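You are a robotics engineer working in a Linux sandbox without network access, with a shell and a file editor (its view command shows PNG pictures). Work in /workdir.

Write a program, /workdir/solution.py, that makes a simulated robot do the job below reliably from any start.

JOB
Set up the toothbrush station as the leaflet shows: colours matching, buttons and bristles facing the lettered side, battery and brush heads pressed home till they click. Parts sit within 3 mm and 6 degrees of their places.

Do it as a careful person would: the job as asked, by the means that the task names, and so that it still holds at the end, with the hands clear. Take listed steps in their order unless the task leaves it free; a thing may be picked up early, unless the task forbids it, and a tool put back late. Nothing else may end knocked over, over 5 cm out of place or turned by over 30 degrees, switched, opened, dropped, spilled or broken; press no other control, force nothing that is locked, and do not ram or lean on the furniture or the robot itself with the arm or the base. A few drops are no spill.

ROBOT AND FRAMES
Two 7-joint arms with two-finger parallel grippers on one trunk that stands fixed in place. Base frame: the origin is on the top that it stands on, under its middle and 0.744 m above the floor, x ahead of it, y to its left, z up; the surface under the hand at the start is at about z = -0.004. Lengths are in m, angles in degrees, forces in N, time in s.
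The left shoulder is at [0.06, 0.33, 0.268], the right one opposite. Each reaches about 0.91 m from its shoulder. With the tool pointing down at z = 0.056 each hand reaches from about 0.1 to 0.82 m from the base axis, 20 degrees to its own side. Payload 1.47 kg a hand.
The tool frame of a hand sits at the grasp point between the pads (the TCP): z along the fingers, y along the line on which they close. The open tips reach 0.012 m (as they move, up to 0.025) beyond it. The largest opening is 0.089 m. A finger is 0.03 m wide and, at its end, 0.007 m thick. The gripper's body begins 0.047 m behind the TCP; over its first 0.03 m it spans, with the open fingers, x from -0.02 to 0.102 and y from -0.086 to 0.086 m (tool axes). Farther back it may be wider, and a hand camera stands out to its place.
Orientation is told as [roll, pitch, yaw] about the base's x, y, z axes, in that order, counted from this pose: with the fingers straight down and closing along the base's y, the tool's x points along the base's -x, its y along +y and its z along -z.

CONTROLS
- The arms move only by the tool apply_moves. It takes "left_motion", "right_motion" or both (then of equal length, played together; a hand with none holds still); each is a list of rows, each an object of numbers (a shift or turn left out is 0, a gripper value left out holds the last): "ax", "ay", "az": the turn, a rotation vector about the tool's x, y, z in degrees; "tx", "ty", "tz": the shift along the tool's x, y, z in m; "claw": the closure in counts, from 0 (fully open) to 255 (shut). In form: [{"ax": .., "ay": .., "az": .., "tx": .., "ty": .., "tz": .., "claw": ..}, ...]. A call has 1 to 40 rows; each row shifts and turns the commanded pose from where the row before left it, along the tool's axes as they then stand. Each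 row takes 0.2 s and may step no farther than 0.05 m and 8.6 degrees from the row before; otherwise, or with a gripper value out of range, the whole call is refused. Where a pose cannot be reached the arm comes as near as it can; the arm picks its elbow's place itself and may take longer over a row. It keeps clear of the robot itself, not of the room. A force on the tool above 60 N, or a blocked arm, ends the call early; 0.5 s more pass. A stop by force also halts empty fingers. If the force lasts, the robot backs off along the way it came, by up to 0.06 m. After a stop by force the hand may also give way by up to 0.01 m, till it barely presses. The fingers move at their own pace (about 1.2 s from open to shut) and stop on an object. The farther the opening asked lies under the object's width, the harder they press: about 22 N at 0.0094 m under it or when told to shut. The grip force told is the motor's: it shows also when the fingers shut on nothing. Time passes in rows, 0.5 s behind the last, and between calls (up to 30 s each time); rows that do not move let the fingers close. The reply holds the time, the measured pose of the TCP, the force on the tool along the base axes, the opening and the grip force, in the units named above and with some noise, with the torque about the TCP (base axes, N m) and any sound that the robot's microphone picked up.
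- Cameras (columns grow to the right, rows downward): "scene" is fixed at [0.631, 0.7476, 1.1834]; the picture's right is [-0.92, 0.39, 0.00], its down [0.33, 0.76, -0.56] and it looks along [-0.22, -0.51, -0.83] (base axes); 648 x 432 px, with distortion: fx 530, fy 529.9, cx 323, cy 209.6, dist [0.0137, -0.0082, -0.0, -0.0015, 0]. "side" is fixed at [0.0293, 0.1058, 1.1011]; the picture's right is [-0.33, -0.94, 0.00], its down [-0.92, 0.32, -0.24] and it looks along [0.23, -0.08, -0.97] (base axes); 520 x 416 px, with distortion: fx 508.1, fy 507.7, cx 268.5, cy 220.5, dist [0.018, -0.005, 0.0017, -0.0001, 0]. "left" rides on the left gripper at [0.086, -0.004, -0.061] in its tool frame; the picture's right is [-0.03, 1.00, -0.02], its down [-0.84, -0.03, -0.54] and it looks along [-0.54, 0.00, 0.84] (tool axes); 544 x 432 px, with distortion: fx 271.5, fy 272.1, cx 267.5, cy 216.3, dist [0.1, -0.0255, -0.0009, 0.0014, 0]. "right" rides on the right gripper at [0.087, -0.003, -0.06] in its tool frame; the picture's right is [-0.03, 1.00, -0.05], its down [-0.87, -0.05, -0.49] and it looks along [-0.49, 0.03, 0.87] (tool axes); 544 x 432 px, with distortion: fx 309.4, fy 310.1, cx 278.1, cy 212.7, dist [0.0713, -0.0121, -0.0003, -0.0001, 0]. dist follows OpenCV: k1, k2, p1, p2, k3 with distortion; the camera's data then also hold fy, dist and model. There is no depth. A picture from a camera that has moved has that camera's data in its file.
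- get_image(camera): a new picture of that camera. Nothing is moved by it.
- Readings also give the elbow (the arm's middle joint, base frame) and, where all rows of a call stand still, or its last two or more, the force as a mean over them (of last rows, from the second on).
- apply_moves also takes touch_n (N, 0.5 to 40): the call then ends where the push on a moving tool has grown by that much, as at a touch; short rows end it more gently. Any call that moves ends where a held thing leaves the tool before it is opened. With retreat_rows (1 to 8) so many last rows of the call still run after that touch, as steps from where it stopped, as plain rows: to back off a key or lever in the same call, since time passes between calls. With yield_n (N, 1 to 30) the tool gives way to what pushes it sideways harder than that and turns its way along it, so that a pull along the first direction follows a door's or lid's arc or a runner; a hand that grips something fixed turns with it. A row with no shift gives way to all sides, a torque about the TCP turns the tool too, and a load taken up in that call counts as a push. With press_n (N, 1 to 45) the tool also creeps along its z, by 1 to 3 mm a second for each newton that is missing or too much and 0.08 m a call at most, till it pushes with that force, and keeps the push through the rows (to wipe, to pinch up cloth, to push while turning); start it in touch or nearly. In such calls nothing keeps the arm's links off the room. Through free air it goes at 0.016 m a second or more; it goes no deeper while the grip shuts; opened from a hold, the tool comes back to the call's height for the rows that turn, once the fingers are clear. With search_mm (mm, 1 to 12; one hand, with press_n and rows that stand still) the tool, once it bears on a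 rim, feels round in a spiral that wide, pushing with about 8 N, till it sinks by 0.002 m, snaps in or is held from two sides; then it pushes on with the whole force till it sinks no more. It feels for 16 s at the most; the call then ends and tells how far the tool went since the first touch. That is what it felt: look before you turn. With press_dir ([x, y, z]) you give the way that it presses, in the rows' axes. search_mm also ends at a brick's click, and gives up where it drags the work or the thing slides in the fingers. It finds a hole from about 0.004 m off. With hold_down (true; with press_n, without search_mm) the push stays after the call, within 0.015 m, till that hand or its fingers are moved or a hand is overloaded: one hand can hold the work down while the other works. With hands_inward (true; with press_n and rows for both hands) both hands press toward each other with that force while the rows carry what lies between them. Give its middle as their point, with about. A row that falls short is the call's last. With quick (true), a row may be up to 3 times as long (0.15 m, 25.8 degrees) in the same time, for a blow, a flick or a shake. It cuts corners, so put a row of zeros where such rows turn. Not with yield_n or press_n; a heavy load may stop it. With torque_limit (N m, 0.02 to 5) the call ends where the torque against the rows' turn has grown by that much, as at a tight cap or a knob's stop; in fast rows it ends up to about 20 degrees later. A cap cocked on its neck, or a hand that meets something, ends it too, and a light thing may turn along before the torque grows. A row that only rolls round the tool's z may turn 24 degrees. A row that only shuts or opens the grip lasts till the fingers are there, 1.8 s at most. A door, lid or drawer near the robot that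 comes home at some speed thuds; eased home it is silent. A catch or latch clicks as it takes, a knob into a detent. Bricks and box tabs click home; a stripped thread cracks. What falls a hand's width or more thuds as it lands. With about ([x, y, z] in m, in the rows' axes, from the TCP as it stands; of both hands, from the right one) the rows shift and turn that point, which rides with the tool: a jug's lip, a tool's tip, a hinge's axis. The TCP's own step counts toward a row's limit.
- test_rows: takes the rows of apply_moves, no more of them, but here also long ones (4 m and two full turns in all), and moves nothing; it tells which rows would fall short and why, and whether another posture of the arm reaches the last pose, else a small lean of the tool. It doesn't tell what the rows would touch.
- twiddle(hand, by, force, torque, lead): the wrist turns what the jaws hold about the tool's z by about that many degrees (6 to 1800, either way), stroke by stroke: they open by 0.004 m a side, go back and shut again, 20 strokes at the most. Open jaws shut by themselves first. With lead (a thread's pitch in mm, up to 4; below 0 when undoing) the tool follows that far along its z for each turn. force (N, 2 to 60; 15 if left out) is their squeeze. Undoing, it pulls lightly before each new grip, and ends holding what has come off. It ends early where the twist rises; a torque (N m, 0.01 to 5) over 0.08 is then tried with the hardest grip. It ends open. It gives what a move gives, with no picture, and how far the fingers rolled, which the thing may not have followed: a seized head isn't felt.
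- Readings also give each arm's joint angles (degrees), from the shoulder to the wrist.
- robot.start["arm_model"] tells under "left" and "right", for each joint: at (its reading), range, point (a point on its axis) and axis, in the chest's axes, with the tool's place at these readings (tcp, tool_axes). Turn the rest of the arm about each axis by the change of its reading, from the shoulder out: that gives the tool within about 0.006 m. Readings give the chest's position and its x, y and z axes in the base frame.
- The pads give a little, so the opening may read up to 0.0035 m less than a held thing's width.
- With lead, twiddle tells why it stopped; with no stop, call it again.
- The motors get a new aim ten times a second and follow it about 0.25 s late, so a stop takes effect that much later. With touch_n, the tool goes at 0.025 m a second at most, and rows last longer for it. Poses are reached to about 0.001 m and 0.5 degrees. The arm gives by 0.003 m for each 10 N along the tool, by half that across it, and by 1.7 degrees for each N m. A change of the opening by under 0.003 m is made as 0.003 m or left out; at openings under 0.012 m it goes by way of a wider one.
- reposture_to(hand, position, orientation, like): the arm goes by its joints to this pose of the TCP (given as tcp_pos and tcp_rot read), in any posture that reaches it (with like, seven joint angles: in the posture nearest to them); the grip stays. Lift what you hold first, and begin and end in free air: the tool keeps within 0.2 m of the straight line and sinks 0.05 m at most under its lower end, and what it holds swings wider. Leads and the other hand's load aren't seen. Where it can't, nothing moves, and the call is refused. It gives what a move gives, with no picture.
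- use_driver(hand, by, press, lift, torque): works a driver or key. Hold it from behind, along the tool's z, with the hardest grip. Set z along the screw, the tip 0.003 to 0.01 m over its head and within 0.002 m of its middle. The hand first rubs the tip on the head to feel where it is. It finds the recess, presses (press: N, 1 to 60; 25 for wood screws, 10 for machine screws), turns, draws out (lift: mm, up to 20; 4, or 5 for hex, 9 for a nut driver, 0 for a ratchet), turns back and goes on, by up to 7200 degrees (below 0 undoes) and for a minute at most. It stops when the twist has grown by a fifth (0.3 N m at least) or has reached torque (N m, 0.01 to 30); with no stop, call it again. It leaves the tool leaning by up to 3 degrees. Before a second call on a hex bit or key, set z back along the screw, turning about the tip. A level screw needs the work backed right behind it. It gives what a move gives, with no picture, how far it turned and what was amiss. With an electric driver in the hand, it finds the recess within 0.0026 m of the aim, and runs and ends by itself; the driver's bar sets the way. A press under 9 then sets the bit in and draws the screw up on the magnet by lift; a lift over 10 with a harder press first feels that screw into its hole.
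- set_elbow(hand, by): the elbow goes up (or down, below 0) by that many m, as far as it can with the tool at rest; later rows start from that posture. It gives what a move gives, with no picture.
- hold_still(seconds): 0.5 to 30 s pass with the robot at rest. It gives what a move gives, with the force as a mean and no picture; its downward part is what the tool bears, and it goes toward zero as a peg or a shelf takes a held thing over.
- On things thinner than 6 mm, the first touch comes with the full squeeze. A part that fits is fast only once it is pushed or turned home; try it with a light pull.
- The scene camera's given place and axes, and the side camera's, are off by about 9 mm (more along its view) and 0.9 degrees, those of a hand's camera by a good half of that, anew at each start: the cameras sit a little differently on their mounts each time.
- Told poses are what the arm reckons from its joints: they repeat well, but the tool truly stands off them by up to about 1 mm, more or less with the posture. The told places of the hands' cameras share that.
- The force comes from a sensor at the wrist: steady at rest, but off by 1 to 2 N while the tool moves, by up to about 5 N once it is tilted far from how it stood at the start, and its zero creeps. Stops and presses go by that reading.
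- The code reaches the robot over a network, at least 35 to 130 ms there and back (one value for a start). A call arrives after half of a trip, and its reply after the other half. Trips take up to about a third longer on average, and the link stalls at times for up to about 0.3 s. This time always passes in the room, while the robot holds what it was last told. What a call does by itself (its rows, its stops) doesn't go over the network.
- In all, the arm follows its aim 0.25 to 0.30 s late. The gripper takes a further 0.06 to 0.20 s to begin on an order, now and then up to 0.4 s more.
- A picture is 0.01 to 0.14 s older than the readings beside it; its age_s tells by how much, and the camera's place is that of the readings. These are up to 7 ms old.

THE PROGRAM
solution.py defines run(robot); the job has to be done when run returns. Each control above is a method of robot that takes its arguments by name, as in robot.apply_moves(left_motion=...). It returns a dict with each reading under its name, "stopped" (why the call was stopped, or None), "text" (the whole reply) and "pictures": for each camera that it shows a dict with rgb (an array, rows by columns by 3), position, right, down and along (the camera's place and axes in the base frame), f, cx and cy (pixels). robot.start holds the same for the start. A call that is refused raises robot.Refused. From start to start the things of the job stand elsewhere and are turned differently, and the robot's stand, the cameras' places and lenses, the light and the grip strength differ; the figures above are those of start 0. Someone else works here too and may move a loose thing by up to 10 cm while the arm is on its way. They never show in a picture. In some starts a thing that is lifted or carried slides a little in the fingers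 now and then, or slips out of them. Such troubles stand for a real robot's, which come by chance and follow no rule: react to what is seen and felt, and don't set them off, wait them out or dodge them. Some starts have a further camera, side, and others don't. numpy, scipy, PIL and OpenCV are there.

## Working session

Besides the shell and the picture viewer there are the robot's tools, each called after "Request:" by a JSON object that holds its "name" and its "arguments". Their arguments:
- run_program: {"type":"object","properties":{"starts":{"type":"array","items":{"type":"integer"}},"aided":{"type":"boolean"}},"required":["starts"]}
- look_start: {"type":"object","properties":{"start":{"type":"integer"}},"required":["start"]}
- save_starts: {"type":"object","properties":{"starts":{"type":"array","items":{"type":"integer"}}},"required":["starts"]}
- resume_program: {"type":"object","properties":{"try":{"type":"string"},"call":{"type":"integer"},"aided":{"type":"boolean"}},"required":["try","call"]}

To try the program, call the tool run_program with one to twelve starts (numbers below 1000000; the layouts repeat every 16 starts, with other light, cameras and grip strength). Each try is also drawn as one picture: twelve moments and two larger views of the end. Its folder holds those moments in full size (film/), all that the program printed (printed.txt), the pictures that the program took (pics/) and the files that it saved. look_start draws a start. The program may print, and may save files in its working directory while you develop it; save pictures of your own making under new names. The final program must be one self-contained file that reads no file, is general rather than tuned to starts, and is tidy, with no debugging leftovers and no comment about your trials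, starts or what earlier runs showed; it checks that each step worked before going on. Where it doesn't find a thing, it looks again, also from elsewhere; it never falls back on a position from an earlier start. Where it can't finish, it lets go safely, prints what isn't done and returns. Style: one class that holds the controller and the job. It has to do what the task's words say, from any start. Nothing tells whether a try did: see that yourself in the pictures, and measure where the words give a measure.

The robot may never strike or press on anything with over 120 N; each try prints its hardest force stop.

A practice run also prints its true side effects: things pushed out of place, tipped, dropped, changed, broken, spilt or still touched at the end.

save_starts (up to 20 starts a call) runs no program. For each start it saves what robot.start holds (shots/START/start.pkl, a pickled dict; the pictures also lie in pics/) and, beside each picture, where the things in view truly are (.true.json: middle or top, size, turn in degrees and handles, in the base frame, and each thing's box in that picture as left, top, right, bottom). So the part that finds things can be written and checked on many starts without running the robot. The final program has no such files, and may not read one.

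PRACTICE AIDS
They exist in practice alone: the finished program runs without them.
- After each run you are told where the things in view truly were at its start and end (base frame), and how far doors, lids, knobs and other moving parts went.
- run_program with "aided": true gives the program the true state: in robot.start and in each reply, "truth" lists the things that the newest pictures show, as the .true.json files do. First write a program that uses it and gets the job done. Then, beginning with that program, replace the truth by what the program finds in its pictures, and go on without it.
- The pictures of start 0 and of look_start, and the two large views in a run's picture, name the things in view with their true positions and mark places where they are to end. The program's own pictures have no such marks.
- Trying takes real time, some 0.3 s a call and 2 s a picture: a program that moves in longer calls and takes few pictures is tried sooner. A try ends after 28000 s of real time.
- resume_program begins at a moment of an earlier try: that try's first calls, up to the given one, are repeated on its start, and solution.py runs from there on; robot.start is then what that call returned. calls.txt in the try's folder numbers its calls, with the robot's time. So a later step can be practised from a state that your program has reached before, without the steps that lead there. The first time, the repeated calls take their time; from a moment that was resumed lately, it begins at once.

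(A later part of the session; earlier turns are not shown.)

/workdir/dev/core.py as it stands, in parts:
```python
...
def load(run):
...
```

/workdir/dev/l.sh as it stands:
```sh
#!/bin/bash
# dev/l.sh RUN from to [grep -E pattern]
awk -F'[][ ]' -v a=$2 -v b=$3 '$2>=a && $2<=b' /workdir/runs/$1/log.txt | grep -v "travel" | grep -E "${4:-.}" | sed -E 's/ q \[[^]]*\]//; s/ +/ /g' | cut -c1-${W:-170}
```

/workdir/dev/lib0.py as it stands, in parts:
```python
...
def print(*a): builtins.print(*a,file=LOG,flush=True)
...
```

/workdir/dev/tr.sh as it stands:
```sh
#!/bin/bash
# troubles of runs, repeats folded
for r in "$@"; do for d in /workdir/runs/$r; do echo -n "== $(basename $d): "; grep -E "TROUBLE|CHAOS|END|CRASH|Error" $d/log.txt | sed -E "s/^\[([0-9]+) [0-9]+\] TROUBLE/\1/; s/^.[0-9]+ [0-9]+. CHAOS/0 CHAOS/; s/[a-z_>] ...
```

Request:
{"name": "run_program", "arguments": {"starts": [18,19,22,26,27,29,30,31], "aided": true}}

```text
start 18: the program ran to its end; ended at 4307 s after 2036 calls; force stops 0; side effects: head blue was dropped, not set down; picture: runs/019_start18/film.png
truly, at the start (base frame, m): station base middle [0.281, 0.068, 0.015], turned -52.0 degrees; blue toothbrush handle middle [0.338, 0.384, 0.069], turned -83.0 degrees; blue brush collar middle [0.449, 0.45, -0.003], turned -43.0 degrees; pink toothbrush handle middle [0.292, 0.293, 0.069], turned -83.0 degrees; pink brush collar middle [0.409, 0.375, -0.003], turned 112.0 degrees; green toothbrush handle middle [0.455, 0.268, 0.069], turned -82.0 degrees; green brush collar middle [0.356, 0.329, -0.003], turned 61.0 degrees; floss box middle [0.209, -0.287, 0.015], turned -173.0 degrees; sand timer middle [0.412, -0.129, 0.031], turned -60.0 degrees; rinse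 cup middle [0.169, -0.167, 0.029], turned 49.0 degrees; brush head middle [0.362, -0.157, 0.041], turned -92.0 degrees; brush head middle [0.357, -0.185, 0.041], turned -103.0 degrees; brush head middle [0.357, -0.226, 0.041], turned -80.0 degrees; battery pack middle [0.482, -0.317, 0.004], turned -41.0 degrees; lid middle [0.727, -0.29, 0.26], turned -105.0 degrees; leaflet middle [0.636, 0.073, 0.122], turned -92.0 degrees
truly, at the end (base frame, m): station base middle [0.282, 0.068, 0.015], turned -53.0 degrees; blue toothbrush handle middle [0.202, 0.134, 0.089], turned -50.0 degrees; blue brush collar middle [0.201, 0.135, 0.143], turned -111.0 degrees; pink toothbrush handle middle [0.235, 0.091, 0.089], turned -52.0 degrees; pink brush collar middle [0.236, 0.091, 0.143], turned 48.0 degrees; green toothbrush handle middle [0.269, 0.046, 0.089], turned -50.0 degrees; green brush collar middle [0.269, 0.045, 0.143], turned 9.0 degrees; floss box middle [0.339, 0.059, 0.035], turned 127.0 degrees; sand timer middle [0.378, 0.007, 0.051], turned -38.0 degrees; rinse cup middle [0.317, -0.01, 0.049], turned 42.0 degrees; brush head middle [0.252, 0.113, 0.02], turned -140.0 degrees; brush head middle [0.2, 0.133, 0.184], turned -52.0 degrees; brush head middle [0.357, -0.226, 0.041], turned -80.0 degrees; battery pack middle [0.269, 0.152, 0.03], turned -53.0 degrees; parts bin middle [0.389, 0.587, 0.06], turned -84.0 degrees; parts bin middle [0.425, -0.436, 0.06], turned -117.0 degrees
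Not done: pink handle's head, green handle's head (there is no room to take the pink handle's head)

start 19: the program ran to its end; ended at 2186 s after 1298 calls; force stops 1, the hardest at 60 N; side effects: none; picture: runs/019_start19/film.png
truly, at the start (base frame, m): station base middle [0.329, 0.119, 0.018], turned -171.0 degrees; blue toothbrush handle middle [0.22, 0.324, 0.074], turned -36.0 degrees; blue brush collar middle [0.078, 0.188, 0.0], turned -51.0 degrees; pink toothbrush handle middle [0.356, 0.281, 0.074], turned -36.0 degrees; pink brush collar middle [0.09, 0.238, 0.0], turned -9.0 degrees; green toothbrush handle middle [0.267, 0.388, 0.074], turned -120.0 degrees; green brush collar middle [0.298, 0.256, 0.0], turned 178.0 degrees; floss box middle [0.438, -0.094, 0.018], turned -14.0 degrees; sand timer middle [0.111, 0.08, 0.035], turned -34.0 degrees; rinse cup middle [0.515, -0.148, 0.032], turned -153.0 degrees; brush head middle [0.336, -0.121, 0.045], turned -87.0 degrees; brush head middle [0.33, -0.158, 0.045], turned -91.0 degrees; brush head middle [0.336, -0.191, 0.045], turned -87.0 degrees; battery pack middle [0.231, -0.325, 0.007], turned 167.0 degrees; lid middle [0.685, -0.184, 0.263], turned -52.0 degrees; leaflet middle [0.625, 0.138, 0.132], turned -81.0 degrees
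truly, at the end (base frame, m): station base middle [0.329, 0.119, 0.018], turned -171.0 degrees; blue toothbrush handle middle [0.429, 0.16, 0.095], turned -171.0 degrees; blue brush collar middle [0.409, 0.14, 0.021], turned -29.0 degrees; pink toothbrush handle middle [0.373, 0.151, 0.095], turned -171.0 degrees; pink brush collar middle [0.09, 0.238, 0.0], turned -9.0 degrees; green toothbrush handle middle [0.315, 0.142, 0.095], turned -171.0 degrees; green brush collar middle [0.298, 0.256, 0.0], turned 178.0 degrees; floss box middle [0.294, 0.071, 0.039], turned 9.0 degrees; sand timer middle [0.227, 0.061, 0.056], turned -40.0 degrees; rinse cup middle [0.241, 0.126, 0.053], turned -114.0 degrees; brush head middle [0.336, -0.121, 0.045], turned -87.0 degrees; brush head middle [0.33, -0.158, 0.045], turned -91.0 degrees; brush head middle [0.336, -0.191, 0.045], turned -87.0 degrees; battery pack middle [0.411, 0.09, 0.034], turned 9.0 degrees; parts bin middle [0.295, 0.658, 0.055], turned -87.0 degrees; parts bin middle [0.414, -0.422, 0.055], turned -87.0 degrees
Not done: blue collar, pink collar, green collar, blue handle's head, pink handle's head, green handle's head (there is no room to take the blue collar)

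start 22: the program ran to its end; ended at 1597 s after 979 calls; force stops 14, the hardest at 112 N; side effects: head blue was dropped, not set down; picture: runs/019_start22/film.png
truly, at the start (base frame, m): station base middle [0.26, 0.051, 0.015], turned -80.0 degrees; blue toothbrush handle middle [0.307, 0.431, 0.07], turned -81.0 degrees; blue brush collar middle [0.163, 0.415, -0.003], turned 137.0 degrees; pink toothbrush handle middle [0.196, 0.231, 0.07], turned -56.0 degrees; pink brush collar middle [0.369, 0.114, -0.003], turned -65.0 degrees; green toothbrush handle middle [0.264, 0.275, 0.07], turned -73.0 degrees; green brush collar middle [0.361, 0.069, -0.003], turned 179.0 degrees; floss box middle [0.38, -0.391, 0.015], turned -1.0 degrees; sand timer middle [0.302, -0.369, 0.031], turned -94.0 degrees; rinse cup middle [0.449, 0.014, 0.029], turned 102.0 degrees; brush head middle [0.316, -0.171, 0.042], turned -72.0 degrees; brush head middle [0.317, -0.212, 0.042], turned -83.0 degrees; brush head middle [0.323, -0.257, 0.042], turned -78.0 degrees; battery pack middle [0.11, 0.055, 0.004], turned 136.0 degrees; lid middle [0.621, -0.303, 0.26], turned -125.0 degrees; leaflet middle [0.599, 0.073, 0.129], turned -89.0 degrees
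truly, at the end (base frame, m): station base middle [0.26, 0.051, 0.015], turned -80.0 degrees; blue toothbrush handle middle [0.219, 0.148, 0.091], turned -78.0 degrees; blue brush collar middle [0.219, 0.149, 0.146], turned 87.0 degrees; pink toothbrush handle middle [0.228, 0.093, 0.091], turned -80.0 degrees; pink brush collar middle [0.228, 0.093, 0.146], turned -84.0 degrees; green toothbrush handle middle [0.239, 0.037, 0.091], turned -80.0 degrees; green brush collar middle [0.239, 0.036, 0.146], turned 160.0 degrees; floss box middle [0.309, 0.017, 0.036], turned 101.0 degrees; sand timer middle [0.319, -0.049, 0.052], turned -84.0 degrees; rinse cup middle [0.255, -0.036, 0.05], turned 112.0 degrees; brush head middle [0.274, 0.053, 0.02], turned 165.0 degrees; brush head middle [0.217, 0.148, 0.188], turned -79.0 degrees; brush head middle [0.226, 0.092, 0.189], turned -79.0 degrees; battery pack middle [0.288, 0.133, 0.03], turned -79.0 degrees; parts bin middle [0.306, 0.588, 0.052], turned -84.0 degrees; parts bin middle [0.38, -0.503, 0.052], turned -87.0 degrees
Not done: green handle's head (the hand was stopped on its way)

start 26: the program ran to its end; ended at 1667 s after 995 calls; force stops 0; side effects: none; picture: runs/019_start26/film.png
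truly, at the start (base frame, m): station base middle [0.329, 0.063, 0.02], turned -90.0 degrees; blue toothbrush handle middle [0.452, 0.402, 0.078], turned -126.0 degrees; blue brush collar middle [0.228, 0.288, 0.001], turned 71.0 degrees; pink toothbrush handle middle [0.275, 0.257, 0.078], turned -75.0 degrees; green toothbrush handle middle [0.359, 0.339, 0.078], turned -119.0 degrees; green brush collar middle [0.469, 0.084, 0.001], turned -63.0 degrees; floss box middle [0.151, -0.092, 0.02], turned 143.0 degrees; sand timer middle [0.477, -0.254, 0.037], turned 34.0 degrees; rinse cup middle [0.537, -0.268, 0.035], turned 108.0 degrees; brush head middle [0.358, -0.174, 0.048], turned -81.0 degrees; brush head middle [0.344, -0.207, 0.048], turned -105.0 degrees; brush head middle [0.352, -0.251, 0.048], turned -76.0 degrees; battery pack middle [0.152, 0.004, 0.008], turned -33.0 degrees; lid middle [0.665, -0.318, 0.264], turned -46.0 degrees; leaflet middle [0.61, 0.067, 0.129], turned -90.0 degrees; laundry detergent middle [0.665, -0.318, 0.139], turned -46.0 degrees
truly, at the end (base frame, m): station base middle [0.329, 0.063, 0.02], turned -90.0 degrees; blue toothbrush handle middle [0.304, 0.173, 0.1], turned -89.0 degrees; blue brush collar middle [0.304, 0.174, 0.158], turned -173.0 degrees; pink toothbrush handle middle [0.304, 0.112, 0.1], turned -91.0 degrees; pink brush collar middle [0.305, 0.112, 0.158], turned -112.0 degrees; green toothbrush handle middle [0.305, 0.053, 0.1], turned -90.0 degrees; green brush collar middle [0.305, 0.053, 0.158], turned -78.0 degrees; floss box middle [0.374, 0.019, 0.042], turned 91.0 degrees; sand timer middle [0.372, -0.052, 0.059], turned 65.0 degrees; rinse cup middle [0.307, -0.027, 0.057], turned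 108.0 degrees; brush head middle [0.302, 0.173, 0.203], turned -89.0 degrees; brush head middle [0.303, 0.053, 0.203], turned -90.0 degrees; brush head middle [0.302, 0.112, 0.203], turned -89.0 degrees; battery pack middle [0.373, 0.143, 0.036], turned 90.0 degrees; parts bin middle [0.386, -0.485, 0.059], turned -83.0 degrees; parts bin middle [0.396, 0.578, 0.059], turned -100.0 degrees

start 27: the program ran to its end; ended at 2145 s after 1222 calls; force stops 0; side effects: none; picture: runs/019_start27/film.png
truly, at the start (base frame, m): station base middle [0.319, -0.094, 0.021], turned -162.0 degrees; blue toothbrush handle middle [0.447, 0.147, 0.076], turned -92.0 degrees; blue brush collar middle [0.276, 0.104, 0.003], turned 77.0 degrees; pink toothbrush handle middle [0.443, 0.197, 0.076], turned -95.0 degrees; pink brush collar middle [0.161, 0.037, 0.003], turned 92.0 degrees; green toothbrush handle middle [0.393, 0.196, 0.076], turned -56.0 degrees; green brush collar middle [0.311, 0.236, 0.003], turned 14.0 degrees; floss box middle [0.2, -0.277, 0.021], turned -82.0 degrees; sand timer middle [0.107, -0.258, 0.037], turned 71.0 degrees; rinse cup middle [0.425, -0.451, 0.035], turned -68.0 degrees; brush head middle [0.344, -0.319, 0.048], turned -107.0 degrees; brush head middle [0.324, -0.341, 0.048], turned -95.0 degrees; brush head middle [0.347, -0.417, 0.048], turned -100.0 degrees; battery pack middle [0.261, -0.48, 0.01], turned 64.0 degrees; lid middle [0.639, -0.43, 0.266], turned -125.0 degrees; laundry detergent middle [0.639, -0.43, 0.141], turned -125.0 degrees
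truly, at the end (base frame, m): station base middle [0.32, -0.093, 0.021], turned -162.0 degrees; blue toothbrush handle middle [0.412, -0.039, 0.097], turned -163.0 degrees; blue brush collar middle [0.413, -0.04, 0.152], turned 80.0 degrees; pink toothbrush handle middle [0.358, -0.057, 0.097], turned -164.0 degrees; pink brush collar middle [0.358, -0.057, 0.152], turned -67.0 degrees; green toothbrush handle middle [0.304, -0.074, 0.097], turned -164.0 degrees; green brush collar middle [0.304, -0.074, 0.152], turned -28.0 degrees; floss box middle [0.293, -0.145, 0.042], turned -162.0 degrees; sand timer middle [0.229, -0.163, 0.058], turned 149.0 degrees; rinse cup middle [0.233, -0.099, 0.056], turned 11.0 degrees; brush head middle [0.358, -0.055, 0.194], turned -163.0 degrees; brush head middle [0.412, -0.038, 0.194], turned -163.0 degrees; brush head middle [0.303, -0.072, 0.194], turned -161.0 degrees; battery pack middle [0.405, -0.11, 0.037], turned -163.0 degrees; parts bin middle [0.334, 0.465, 0.057], turned -93.0 degrees; parts bin middle [0.391, -0.644, 0.057], turned -90.0 degrees

start 29: the program ran to its end; ended at 1820 s after 1173 calls; force stops 0; side effects: none; picture: runs/019_start29/film.png
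truly, at the start (base frame, m): station base middle [0.194, -0.02, 0.013], turned -84.0 degrees; blue toothbrush handle middle [0.35, 0.297, 0.067], turned -55.0 degrees; blue brush collar middle [0.352, 0.193, -0.005], turned -65.0 degrees; pink toothbrush handle middle [0.363, 0.416, 0.067], turned -66.0 degrees; pink brush collar middle [0.262, 0.489, -0.005], turned 136.0 degrees; green toothbrush handle middle [0.362, 0.114, 0.067], turned -62.0 degrees; green brush collar middle [0.477, 0.049, -0.005], turned -178.0 degrees; floss box middle [0.237, -0.313, 0.013], turned -169.0 degrees; sand timer middle [0.209, -0.273, 0.028], turned -29.0 degrees; rinse cup middle [0.095, -0.217, 0.026], turned 101.0 degrees; brush head middle [0.376, -0.198, 0.039], turned -102.0 degrees; brush head middle [0.381, -0.254, 0.039], turned -68.0 degrees; brush head middle [0.394, -0.3, 0.039], turned -95.0 degrees; battery pack middle [0.468, -0.235, 0.001], turned -130.0 degrees; lid middle [0.684, -0.256, 0.258], turned -100.0 degrees; leaflet middle [0.633, 0.07, 0.129], turned -86.0 degrees
truly, at the end (base frame, m): station base middle [0.194, -0.02, 0.013], turned -84.0 degrees; blue toothbrush handle middle [0.161, 0.08, 0.088], turned -84.0 degrees; blue brush collar middle [0.161, 0.08, 0.142], turned 89.0 degrees; pink toothbrush handle middle [0.166, 0.024, 0.088], turned -82.0 degrees; pink brush collar middle [0.166, 0.024, 0.142], turned 49.0 degrees; green toothbrush handle middle [0.172, -0.032, 0.088], turned -83.0 degrees; green brush collar middle [0.171, -0.032, 0.142], turned 140.0 degrees; floss box middle [0.239, -0.057, 0.033], turned 96.0 degrees; sand timer middle [0.245, -0.123, 0.049], turned -23.0 degrees; rinse cup middle [0.183, -0.106,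 0.047], turned 122.0 degrees; brush head middle [0.17, -0.032, 0.184], turned -85.0 degrees; brush head middle [0.164, 0.024, 0.184], turned -85.0 degrees; brush head middle [0.159, 0.08, 0.184], turned -85.0 degrees; battery pack middle [0.227, 0.059, 0.028], turned -84.0 degrees; parts bin middle [0.351, 0.613, 0.058], turned -84.0 degrees; parts bin middle [0.429, -0.459, 0.058], turned -101.0 degrees

start 30: the program ran to its end; ended at 2198 s after 1348 calls; force stops 0; side effects: none; picture: runs/019_start30/film.png
truly, at the start (base frame, m): station base middle [0.202, -0.122, 0.016], turned 2.0 degrees; blue toothbrush handle middle [0.189, 0.09, 0.071], turned -97.0 degrees; blue brush collar middle [0.303, 0.364, -0.002], turned 110.0 degrees; pink toothbrush handle middle [0.296, 0.17, 0.071], turned -52.0 degrees; pink brush collar middle [0.417, 0.315, -0.002], turned -7.0 degrees; green toothbrush handle middle [0.424, 0.231, 0.071], turned -99.0 degrees; green brush collar middle [0.431, 0.12, -0.002], turned 91.0 degrees; floss box middle [0.188, -0.423, 0.016], turned 43.0 degrees; sand timer middle [0.486, -0.159, 0.032], turned 149.0 degrees; rinse cup middle [0.4, 0.023, 0.03], turned -107.0 degrees; brush head middle [0.334, -0.305, 0.043], turned -100.0 degrees; brush head middle [0.32, -0.33, 0.043], turned -104.0 degrees; brush head middle [0.316, -0.431, 0.043], turned -102.0 degrees; battery pack middle [0.374, -0.287, 0.004], turned -82.0 degrees; lid middle [0.633, -0.428, 0.26], turned -131.0 degrees; lid middle [0.624, 0.263, 0.108], turned -39.0 degrees
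truly, at the end (base frame, m): station base middle [0.202, -0.122, 0.016], turned 3.0 degrees; blue toothbrush handle middle [0.098, -0.151, 0.092], turned 1.0 degrees; blue brush collar middle [0.098, -0.15, 0.147], turned -41.0 degrees; pink toothbrush handle middle [0.155, -0.148, 0.092], turned 0.0 degrees; pink brush collar middle [0.155, -0.148, 0.147], turned -38.0 degrees; green toothbrush handle middle [0.212, -0.145, 0.092], turned 2.0 degrees; green brush collar middle [0.212, -0.145, 0.147], turned 49.0 degrees; floss box middle [0.243, -0.078, 0.037], turned -177.0 degrees; sand timer middle [0.309, -0.077, 0.053], turned 173.0 degrees; rinse cup middle [0.289, -0.139, 0.051], turned 0.0 degrees; brush head middle [0.098, -0.153, 0.19], turned 2.0 degrees; brush head middle [0.155, -0.15, 0.19], turned 0.0 degrees; brush head middle [0.212, -0.147, 0.19], turned 2.0 degrees; battery pack middle [0.123, -0.083, 0.031], turned -177.0 degrees; parts bin middle [0.347, -0.58, 0.052], turned -122.0 degrees; parts bin middle [0.377, 0.485, 0.052], turned -90.0 degrees

start 31: the program ran to its end; ended at 3598 s after 1749 calls; force stops 0; side effects: head green was dropped, not set down; picture: runs/019_start31/film.png
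truly, at the start (base frame, m): station base middle [0.319, 0.101, 0.014], turned -90.0 degrees; blue toothbrush handle middle [0.453, 0.4, 0.068], turned -52.0 degrees; blue brush collar middle [0.334, 0.352, -0.003], turned -97.0 degrees; pink toothbrush handle middle [0.486, 0.209, 0.068], turned -113.0 degrees; pink brush collar middle [0.405, 0.373, -0.003], turned -119.0 degrees; green toothbrush handle middle [0.267, 0.275, 0.068], turned -110.0 degrees; green brush collar middle [0.212, 0.196, -0.003], turned -77.0 degrees; floss box middle [0.208, 0.043, 0.014], turned -160.0 degrees; sand timer middle [0.432, -0.252, 0.03], turned -30.0 degrees; rinse cup middle [0.269, -0.245, 0.028], turned -91.0 degrees; brush head middle [0.339, -0.16, 0.041], turned -100.0 degrees; brush head middle [0.329, -0.254, 0.041], turned -81.0 degrees; brush head middle [0.344, -0.297, 0.041], turned -91.0 degrees; battery pack middle [0.452, 0.059, 0.003], turned 116.0 degrees; leaflet middle [0.638, 0.081, 0.12], turned -93.0 degrees; lid middle [0.7, 0.393, 0.102], turned -114.0 degrees
truly, at the end (base frame, m): station base middle [0.319, 0.101, 0.014], turned -90.0 degrees; blue toothbrush handle middle [0.296, 0.202, 0.089], turned -88.0 degrees; blue brush collar middle [0.296, 0.202, 0.142], turned -127.0 degrees; pink toothbrush handle middle [0.296, 0.147, 0.089], turned -86.0 degrees; pink brush collar middle [0.296, 0.146, 0.142], turned 160.0 degrees; green toothbrush handle middle [0.296, 0.091, 0.089], turned -90.0 degrees; green brush collar middle [0.296, 0.091, 0.142], turned -91.0 degrees; floss box middle [0.36, 0.059, 0.035], turned -90.0 degrees; sand timer middle [0.359, -0.005, 0.05], turned -1.0 degrees; rinse cup middle [0.299, 0.018, 0.048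], turned -46.0 degrees; brush head middle [0.339, -0.16, 0.041], turned -100.0 degrees; brush head middle [0.329, -0.254, 0.041], turned -81.0 degrees; brush head middle [0.302, 0.171, 0.02], turned 97.0 degrees; battery pack middle [0.36, 0.175, 0.029], turned -90.0 degrees; parts bin middle [0.385, -0.512, 0.057], turned -92.0 degrees; parts bin middle [0.422, 0.576, 0.057], turned -92.0 degrees
Not done: blue handle's head, pink handle's head, green handle's head (the blue handle's head is not in sight)
```

```bash
cd /workdir && dev/tr.sh '019*' | sed 's/| 0 CHAOS[^|]*//g' | cut -c1-1100
```

```text
== 019_start18:  | 370 blue handle slipped  | 746 STOP take>seize>go(x5) | 846 blue-head slipped  | 1241 pink-head is not in sight locate(x2) | 1317 no room to take pink-head make_room>set_aside(x6) | 1619 pink-head is not in sight locate(x7) | 1941 no room to take pink-head make_room>set_aside(x5) | [2036 4307] END real 5475 cpu 2067 
== 019_start19:  | 483 blue collar slipped  | 522 no room to take blue collar recover>make_room>set_aside | 563 blue collar moved recover>make_room>set_aside>take>seize(x8) | 765 no room to take blue collar recover>make_room>set_aside | 780 blue collar moved recover>make_room>set_aside>take>seize | 1008 no room to take blue collar make_room>set_aside(x4) | [1298 2186] END real 3501 cpu 1017 
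== 019_start22:  | 826 green-head slipped  | 904 STOP recover>L>look_at>travel>go | 908 arm was stopped on its way recover>L>look_at>travel>reposture | 912 STOP recover>L>look_at>travel>go(x17) | [979 1597] END real 2470 cpu 545 
== 019_start26:  | 361 blue handle slipped  | 584 blue collar slipped  | [995 1667] END real 2491 cpu 546 
== 019_start27:  | 258 arm does not reach its goal take>seize>travel | 276 STOP take>seize>go | 294 arm does not reach its goal take>seize>travel(x2) | 332 STOP take>seize>go | 356 STOP take>go | 649 pink collar slipped  | 684 no room to take pink collar recover>make_room>set_aside | [1222 2145] END real 3352 cpu 889 
== 019_start29:  | 146 battery slipped  | 312 floss slipped  | 526 blue collar slipped  | 623 floss moved make_room>set_aside>take>seize | 773 pink collar slipped  | 891 blue-head slipped  | [1173 1820] END real 2761 cpu 635 
== 019_start30:  | 136 battery moved make_room>set_aside>take>seize | 260 timer slipped  | 293 timer moved recover>make_room>set_aside>take>seize | 439 cup slipped  | 696 blue collar slipped  | 922 blue-head slipped  | 1233 no room to take green-head make_room>set_aside | [1348 2198] END real 3176 cpu 724 
== 019_start31:  | 149 battery slipped  | 574 pink collar slipped  | 755 blue-head slipped  | 924 blue-head is not in sight recover>locate(x19) | [1749 3598] END real 4938 cpu 1820 
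```

```bash
cd /workdir && W=260 dev/l.sh 019_start22 826 925 | grep -v "fit " | cut -c1-250 | head -70
```

```text
[826 1331] CHAOS green handle's head 9 11
[826 1336] . apply r 17 [0.2394, 0.0363, 0.33] [-0.2, 0.2, -169.7] F [-0.5, -1.4, 0.5] w 0.0 {'stopped': 'chaos', 'heard': 'thud'}
[826 1336] STATE
[827 1337] . apply r 1 [0.2394, 0.0364, 0.3299] [-0.2, 0.2, -169.7] F [-0.5, -1.4, 0.5] w 0.0121 
[828 1338] . apply r 1 [0.2395, 0.0364, 0.3311] [-0.2, 0.2, -169.7] F [-0.4, -1.0, 0.5] w 0.0121 
[831 1345] . apply r 27 [0.2209, 0.0247, 0.3063] [-0.1, -6.7, 25.5] F [-0.5, -1.1, 0.0] w 0.0121 
[832 1347] . apply r 1 [0.2209, 0.0247, 0.3062] [-0.1, -6.7, 25.5] F [-0.4, -1.0, -0.1] w 0.0889 
[833 1347] truth brush head [0.274, 0.053, 0.02] 165.0 91
[836 1350] . apply r 9 [0.2181, 0.0417, 0.3059] [-0.1, -7.1, -24.7] F [-0.2, -0.8, 0.4] w 0.0889 
[837 1350] CHECK green handle's head 0.48 [ 0. -0.7 2.5] 27.8 -3.2
[840 1355] . apply r 3 [0.1967, 0.0508, 0.3382] [-0.1, -7.1, -24.6] F [-0.3, -1.4, 0.2] w 0.0889 
[844 1359] . apply r 11 [0.2101, 0.0039, 0.3388] [-0.1, -7.1, 45.5] F [0.0, -1.2, 0.3] w 0.0889 
[845 1359] CHECK green handle's head 0.18 [ 1. 0.3 -0.2] 0.4 0.1
[848 1365] . apply r 5 [0.2074, 0.0104, 0.1984] [-0.2, -6.7, 35.1] F [-0.1, -1.2, 0.2] w 0.0889 
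[850 1365] test right hand would fall short: row 1 (row 1: joint 1, 2, 7 at its end (1 is at the shoulder); short by 0.013 m and 14.0 degrees; another posture of the arm reaches the last pose)
[852 1375] . apply r 39 [0.2832, 0.0029, 0.1982] [0.1, -7.1, 124.9] F [-0.5, -1.2, 0.3] w 0.0889 
[853 1375] search green handle's head [137, 138] 0.85 None
[856 1392] . apply r 4 [0.2959, -0.016, 0.2317] [0.1, -7.2, 125.0] F [-0.2, -1.3, 0.3] w 0.0889 
[860 1401] . apply r 37 [0.1889, -0.0022, 0.231] [-0.2, -7.1, 35.3] F [0.1, -1.0, 0.6] w 0.0889 
[861 1401] search green handle's head [139, 140] 0.85 None
[864 1421] . apply r 4 [0.1414, -0.0359, 0.3132] [-0.1, -7.2, 35.2] F [-0.2, -1.0, 0.3] w 0.0889 
[866 1421] test right hand would fall short: row 1 (row 1: joint 1, 7 at its end (1 is at the shoulder); short by 0.028 m and 13.0 degrees; another posture of the arm reaches the last pose)
[868 1431] . apply r 37 [0.3295, -0.0627, 0.3136] [0.0, -7.0, 124.9] F [-0.5, -1.0, 0.6] w 0.0889 
[869 1431] search green handle's head [141, 142] 0.85 None
[870 1458] . apply r 3 [0.3292, -0.0631, 0.3635] [-0.1, -6.9, 125.0] F [-0.7, -0.8, 0.8] w 0.0889 
[871 1460] . repos r 0 [0.2436, -0.4221, 0.4282] [-0.3, 27.8, 89.6] F [-0.4, -0.9, 0.7] w 0.0889 
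[873 1462] . apply r 3 [0.2434, -0.4222, 0.3775] [0.0, 28.1, 90.3] F [-0.2, -1.0, 1.0] w 0.0889 
[876 1466] . apply r 9 [0.503, -0.4021, 0.3778] [0.3, 28.0, 90.2] F [-0.4, -1.0, 0.7] w 0.0889 
[877 1466] truth lid [0.621, -0.303, 0.26] -125.0 0
[879 1469] . apply r 10 [0.5031, -0.1118, 0.3781] [0.1, 28.1, 90.1] F [-0.6, -0.9, 0.9] w 0.0889 
[882 1473] . apply r 10 [0.2144, -0.1112, 0.3777] [0.2, 28.0, 90.1] F [-0.5, -0.8, 0.6] w 0.0889 
[883 1473] truth lid [0.595, 0.401, 0.102] -37.0 0
[884 1474] . apply r 3 [0.2144, -0.1111, 0.4278] [0.1, 28.0, 90.1] F [-0.4, -1.2, 0.8] w 0.0889 
[885 1477] . repos r 0 [0.2796, -0.5198, 0.43] [0.2, -0.2, 90.1] F [-0.2, -0.6, 1.1] w 0.0889 
[887 1479] . apply r 3 [0.2805, -0.5196, 0.3805] [0.1, 0.2, 90.2] F [-0.7, -1.1, 0.4] w 0.0889 
[889 1481] . apply l 6 [0.233, 0.4186, 0.3723] [0.1, 28.2, -89.7] F [-0.7, -0.5, 0.1] w 0.0885 
[892 1484] . apply l 9 [0.4935, 0.3983, 0.3723] [-0.2, 28.0, -90.2] F [-0.6, -0.2, -0.2] w 0.0885 
[895 1487] . apply l 10 [0.4936, 0.1076, 0.3726] [-0.2, 28.0, -90.1] F [-0.9, -0.4, 0.1] w 0.0885 
[897 1489] . apply l 3 [0.4934, 0.1079, 0.4226] [-0.2, 27.9, -90.1] F [-0.8, -0.6, 0.1] w 0.0885 
[898 1491] . repos l 0 [0.2036, 0.1083, 0.4229] [0.2, 27.9, -89.9] F [-0.8, -0.7, 0.3] w 0.0885 
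[900 1492] . apply l 3 [0.2036, 0.1083, 0.3727] [0.0, 28.0, -89.9] F [-0.6, -0.4, 0.3] w 0.0885 
[901 1492] truth lid [0.621, -0.303, 0.26] -125.0 0
[901 1492] search green handle's head [143, 144, 145, 146, 147, 148, 149, 150] 0.88 [ 0.6644 0.2677 -0.0061] yaw -4.6 lean 0.0
[904 1529] . apply l 26 [0.6611, 0.2327, 0.3222] [-0.1, 8.5, 93.8] F [-3.7, -1.4, 1.8] w 0.0885 {'stopped': 'stopped in row 26 (left hand): the force on the tool passed its limit at 69 N (the readings are from after the stop);=', 'stops so far': '1, 
[904 1529] STATE
[905 1530] . apply l 1 [0.6613, 0.2326, 0.3223] [-0.2, 8.4, 93.9] F [-4.0, -1.0, 0.4] w 0.0881 {'stops so far': '1, the hardest at 69 N'}
[907 1532] . apply l 3 [0.661, 0.233, 0.3725] [0.0, 8.4, 94.1] F [-6.3, -0.3, -0.6] w 0.0877 {'stops so far': '1, the hardest at 69 N'}
[908 1533] . repos l 0 [0.673, 0.2277, 0.3604] [-8.5, 8.5, 97.7] F [-38.3, -7.9, 11.2] w 0.0881 {'stops so far': '1, the hardest at 69 N'}
[908 1533] STATE
[909 1535] . apply l 1 [0.6737, 0.2277, 0.3594] [-9.6, 8.3, 97.5] F [-0.1, -1.0, 0.8] w 0.0885 {'stopped': 'stopped in row 1 (left hand): the arm was blocked (hand on something outside);=', 'stops so far': '2, the hardest at 69 N'}
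[912 1537] . apply l 5 [0.6708, 0.2295, 0.3481] [-7.7, 8.5, 93.8] F [0.5, -0.5, 1.0] w 0.0885 {'stopped': 'stopped in row 4 (left hand): the force on the tool passed its limit at 60 N (the readings are from after the stop);=', 'stops so far': '3, the
[912 1537] STATE
[913 1538] . apply l 1 [0.671, 0.2296, 0.3503] [-7.6, 8.6, 93.8] F [-0.3, -0.6, 1.1] w 0.0885 {'stops so far': '3, the hardest at 69 N'}
[916 1540] . apply l 4 [0.6697, 0.2296, 0.3385] [-7.1, 8.7, 93.0] F [0.0, -0.6, 0.8] w 0.0885 {'stopped': 'stopped in row 4 (left hand): the force on the tool passed its limit at 60 N (the readings are from after the stop);=', 'stops so far': '4, the
[916 1540] STATE
[917 1541] . apply l 1 [0.6693, 0.2298, 0.3394] [-6.6, 8.8, 93.0] F [0.3, -0.7, 0.6] w 0.0885 {'stops so far': '4, the hardest at 69 N'}
[920 1543] . apply l 4 [0.6684, 0.2313, 0.3212] [-6.4, 8.4, 91.6] F [0.1, -0.5, 0.9] w 0.0885 {'stopped': 'stopped in row 4 (left hand): the force on the tool passed its limit at 92 N (the readings are from after the stop);=', 'stops so far': '5, the
[920 1543] STATE
[921 1544] . apply l 1 [0.668, 0.2314, 0.3224] [-5.9, 8.4, 91.5] F [0.3, -0.6, 0.7] w 0.0885 {'stops so far': '5, the hardest at 92 N'}
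[924 1547] . apply l 4 [0.6693, 0.2288, 0.3161] [-6.7, 8.5, 93.6] F [0.2, -0.9, -0.5] w 0.0885 {'stopped': 'stopped in row 4 (left hand): the force on the tool passed its limit at 60 N (the readings are from after the stop);=', 'stops so far': '6, th
[924 1547] STATE
[925 1548] . apply l 1 [0.6695, 0.229, 0.3184] [-6.5, 8.5, 93.6] F [0.3, -0.6, 0.6] w 0.0885 {'stops so far': '6, the hardest at 92 N'}
```

```bash
cd /workdir && ls runs/019_start22/film; python - <<'EOF'
from PIL import Image
im=Image.open('/workdir/runs/019_start22/film.png');print(im.size)
EOF
```

```text
00_0s.png
01_36s.png
02_75s.png
03_163s.png
04_238s.png
05_371s.png
06_512s.png
07_707s.png
08_940s.png
09_1160s.png
10_1355s.png
11_1597s.png
(1280, 1000)
```

View /workdir/runs/019_start22/film.png

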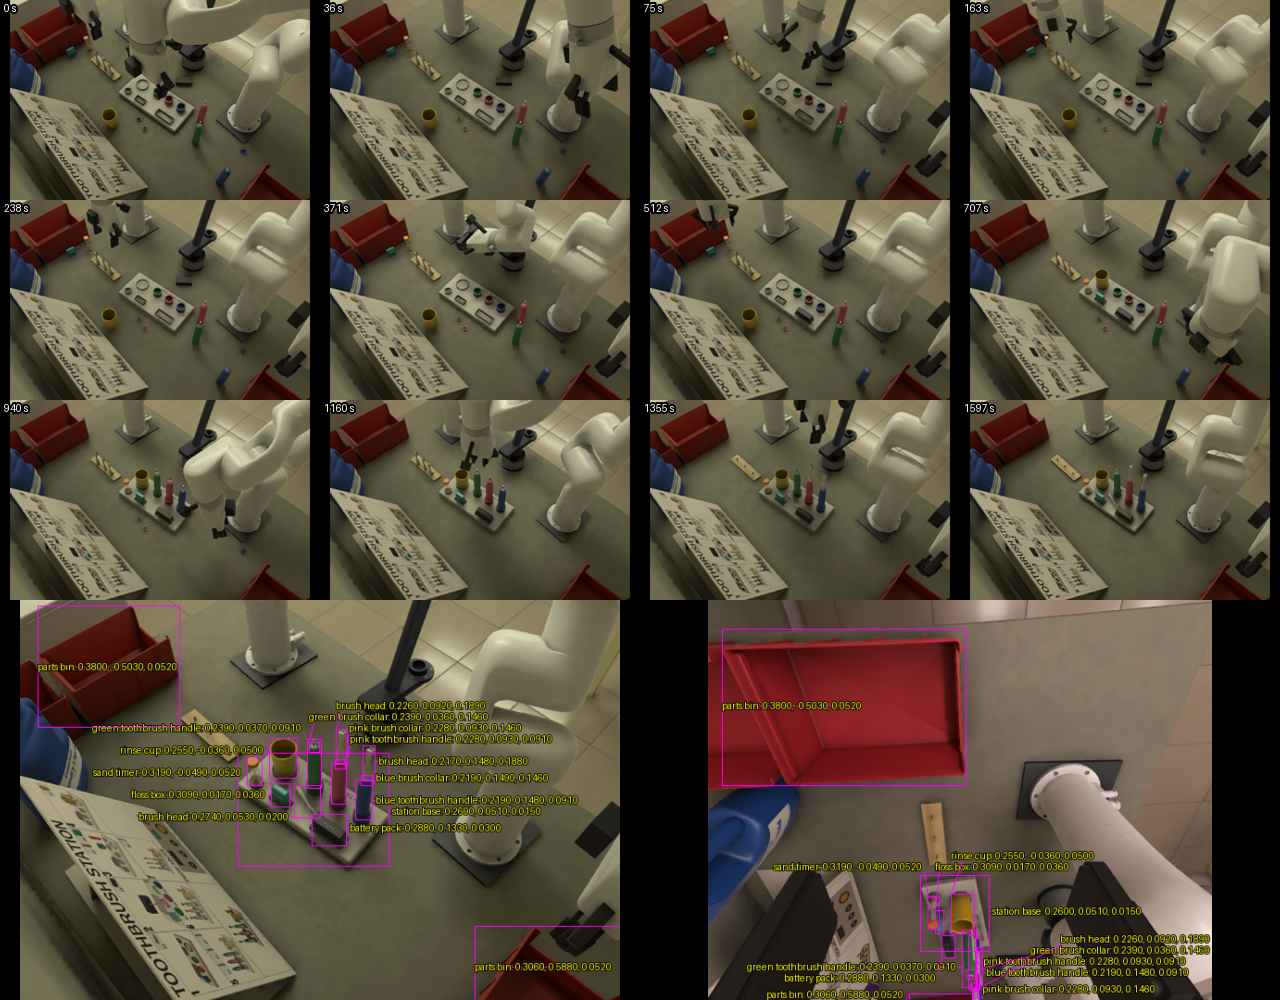

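```bash
cd /workdir && python - <<'EOF'
import json,glob
for s in range(16):
    seen={}
    for f in glob.glob(f'shots/{s}/pics/*.true.json'):
        d=json.load(open(f))
        for x in (d if isinstance(d,list) else d.get('things',[])):
            if x['name'] in('leaflet',): seen[x['name']]=x
    for x in seen.values(): print(s,{k:v for k,v in x.items() if k not in('box','name','handles')})
EOF
python dev/v.py 019_start22 views 148 149 144 145
```

```text
0 {'centre': [0.663, 0.107, 0.127], 'size': [0.413, 0.189, 0.261], 'yaw': -92.0, 'tilt': 0, 'foot_top_z': [-0.004, 0.257]}
1 {'centre': [0.563, 0.043, 0.125], 'size': [0.403, 0.185, 0.255], 'yaw': -82.0, 'tilt': 0, 'foot_top_z': [-0.003, 0.252]}
2 {'centre': [0.636, 0.073, 0.122], 'size': [0.406, 0.186, 0.257], 'yaw': -92.0, 'tilt': 0, 'foot_top_z': [-0.006, 0.25]}
3 {'centre': [0.625, 0.138, 0.132], 'size': [0.431, 0.197, 0.272], 'yaw': -81.0, 'tilt': 0, 'foot_top_z': [-0.004, 0.268]}
5 {'centre': [0.634, -0.062, 0.118], 'size': [0.388, 0.178, 0.245], 'yaw': -85.0, 'tilt': 0, 'foot_top_z': [-0.004, 0.241]}
7 {'centre': [0.665, -0.149, 0.131], 'size': [0.423, 0.194, 0.267], 'yaw': -95.0, 'tilt': 0, 'foot_top_z': [-0.003, 0.264]}
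9 {'centre': [0.632, -0.084, 0.12], 'size': [0.407, 0.186, 0.257], 'yaw': -95.0, 'tilt': 0, 'foot_top_z': [-0.009, 0.248]}
10 {'centre': [0.61, 0.067, 0.129], 'size': [0.418, 0.192, 0.264], 'yaw': -90.0, 'tilt': 0, 'foot_top_z': [-0.003, 0.262]}
11 {'centre': [0.588, -0.116, 0.134], 'size': [0.427, 0.196, 0.27], 'yaw': -90.0, 'tilt': 0, 'foot_top_z': [0.0, 0.269]}
12 {'centre': [0.647, -0.073, 0.135], 'size': [0.43, 0.197, 0.272], 'yaw': -85.0, 'tilt': 0, 'foot_top_z': [-0.001, 0.27]}
15 {'centre': [0.638, 0.081, 0.12], 'size': [0.401, 0.184, 0.254], 'yaw': -93.0, 'tilt': 0, 'foot_top_z': [-0.007, 0.247]}
```

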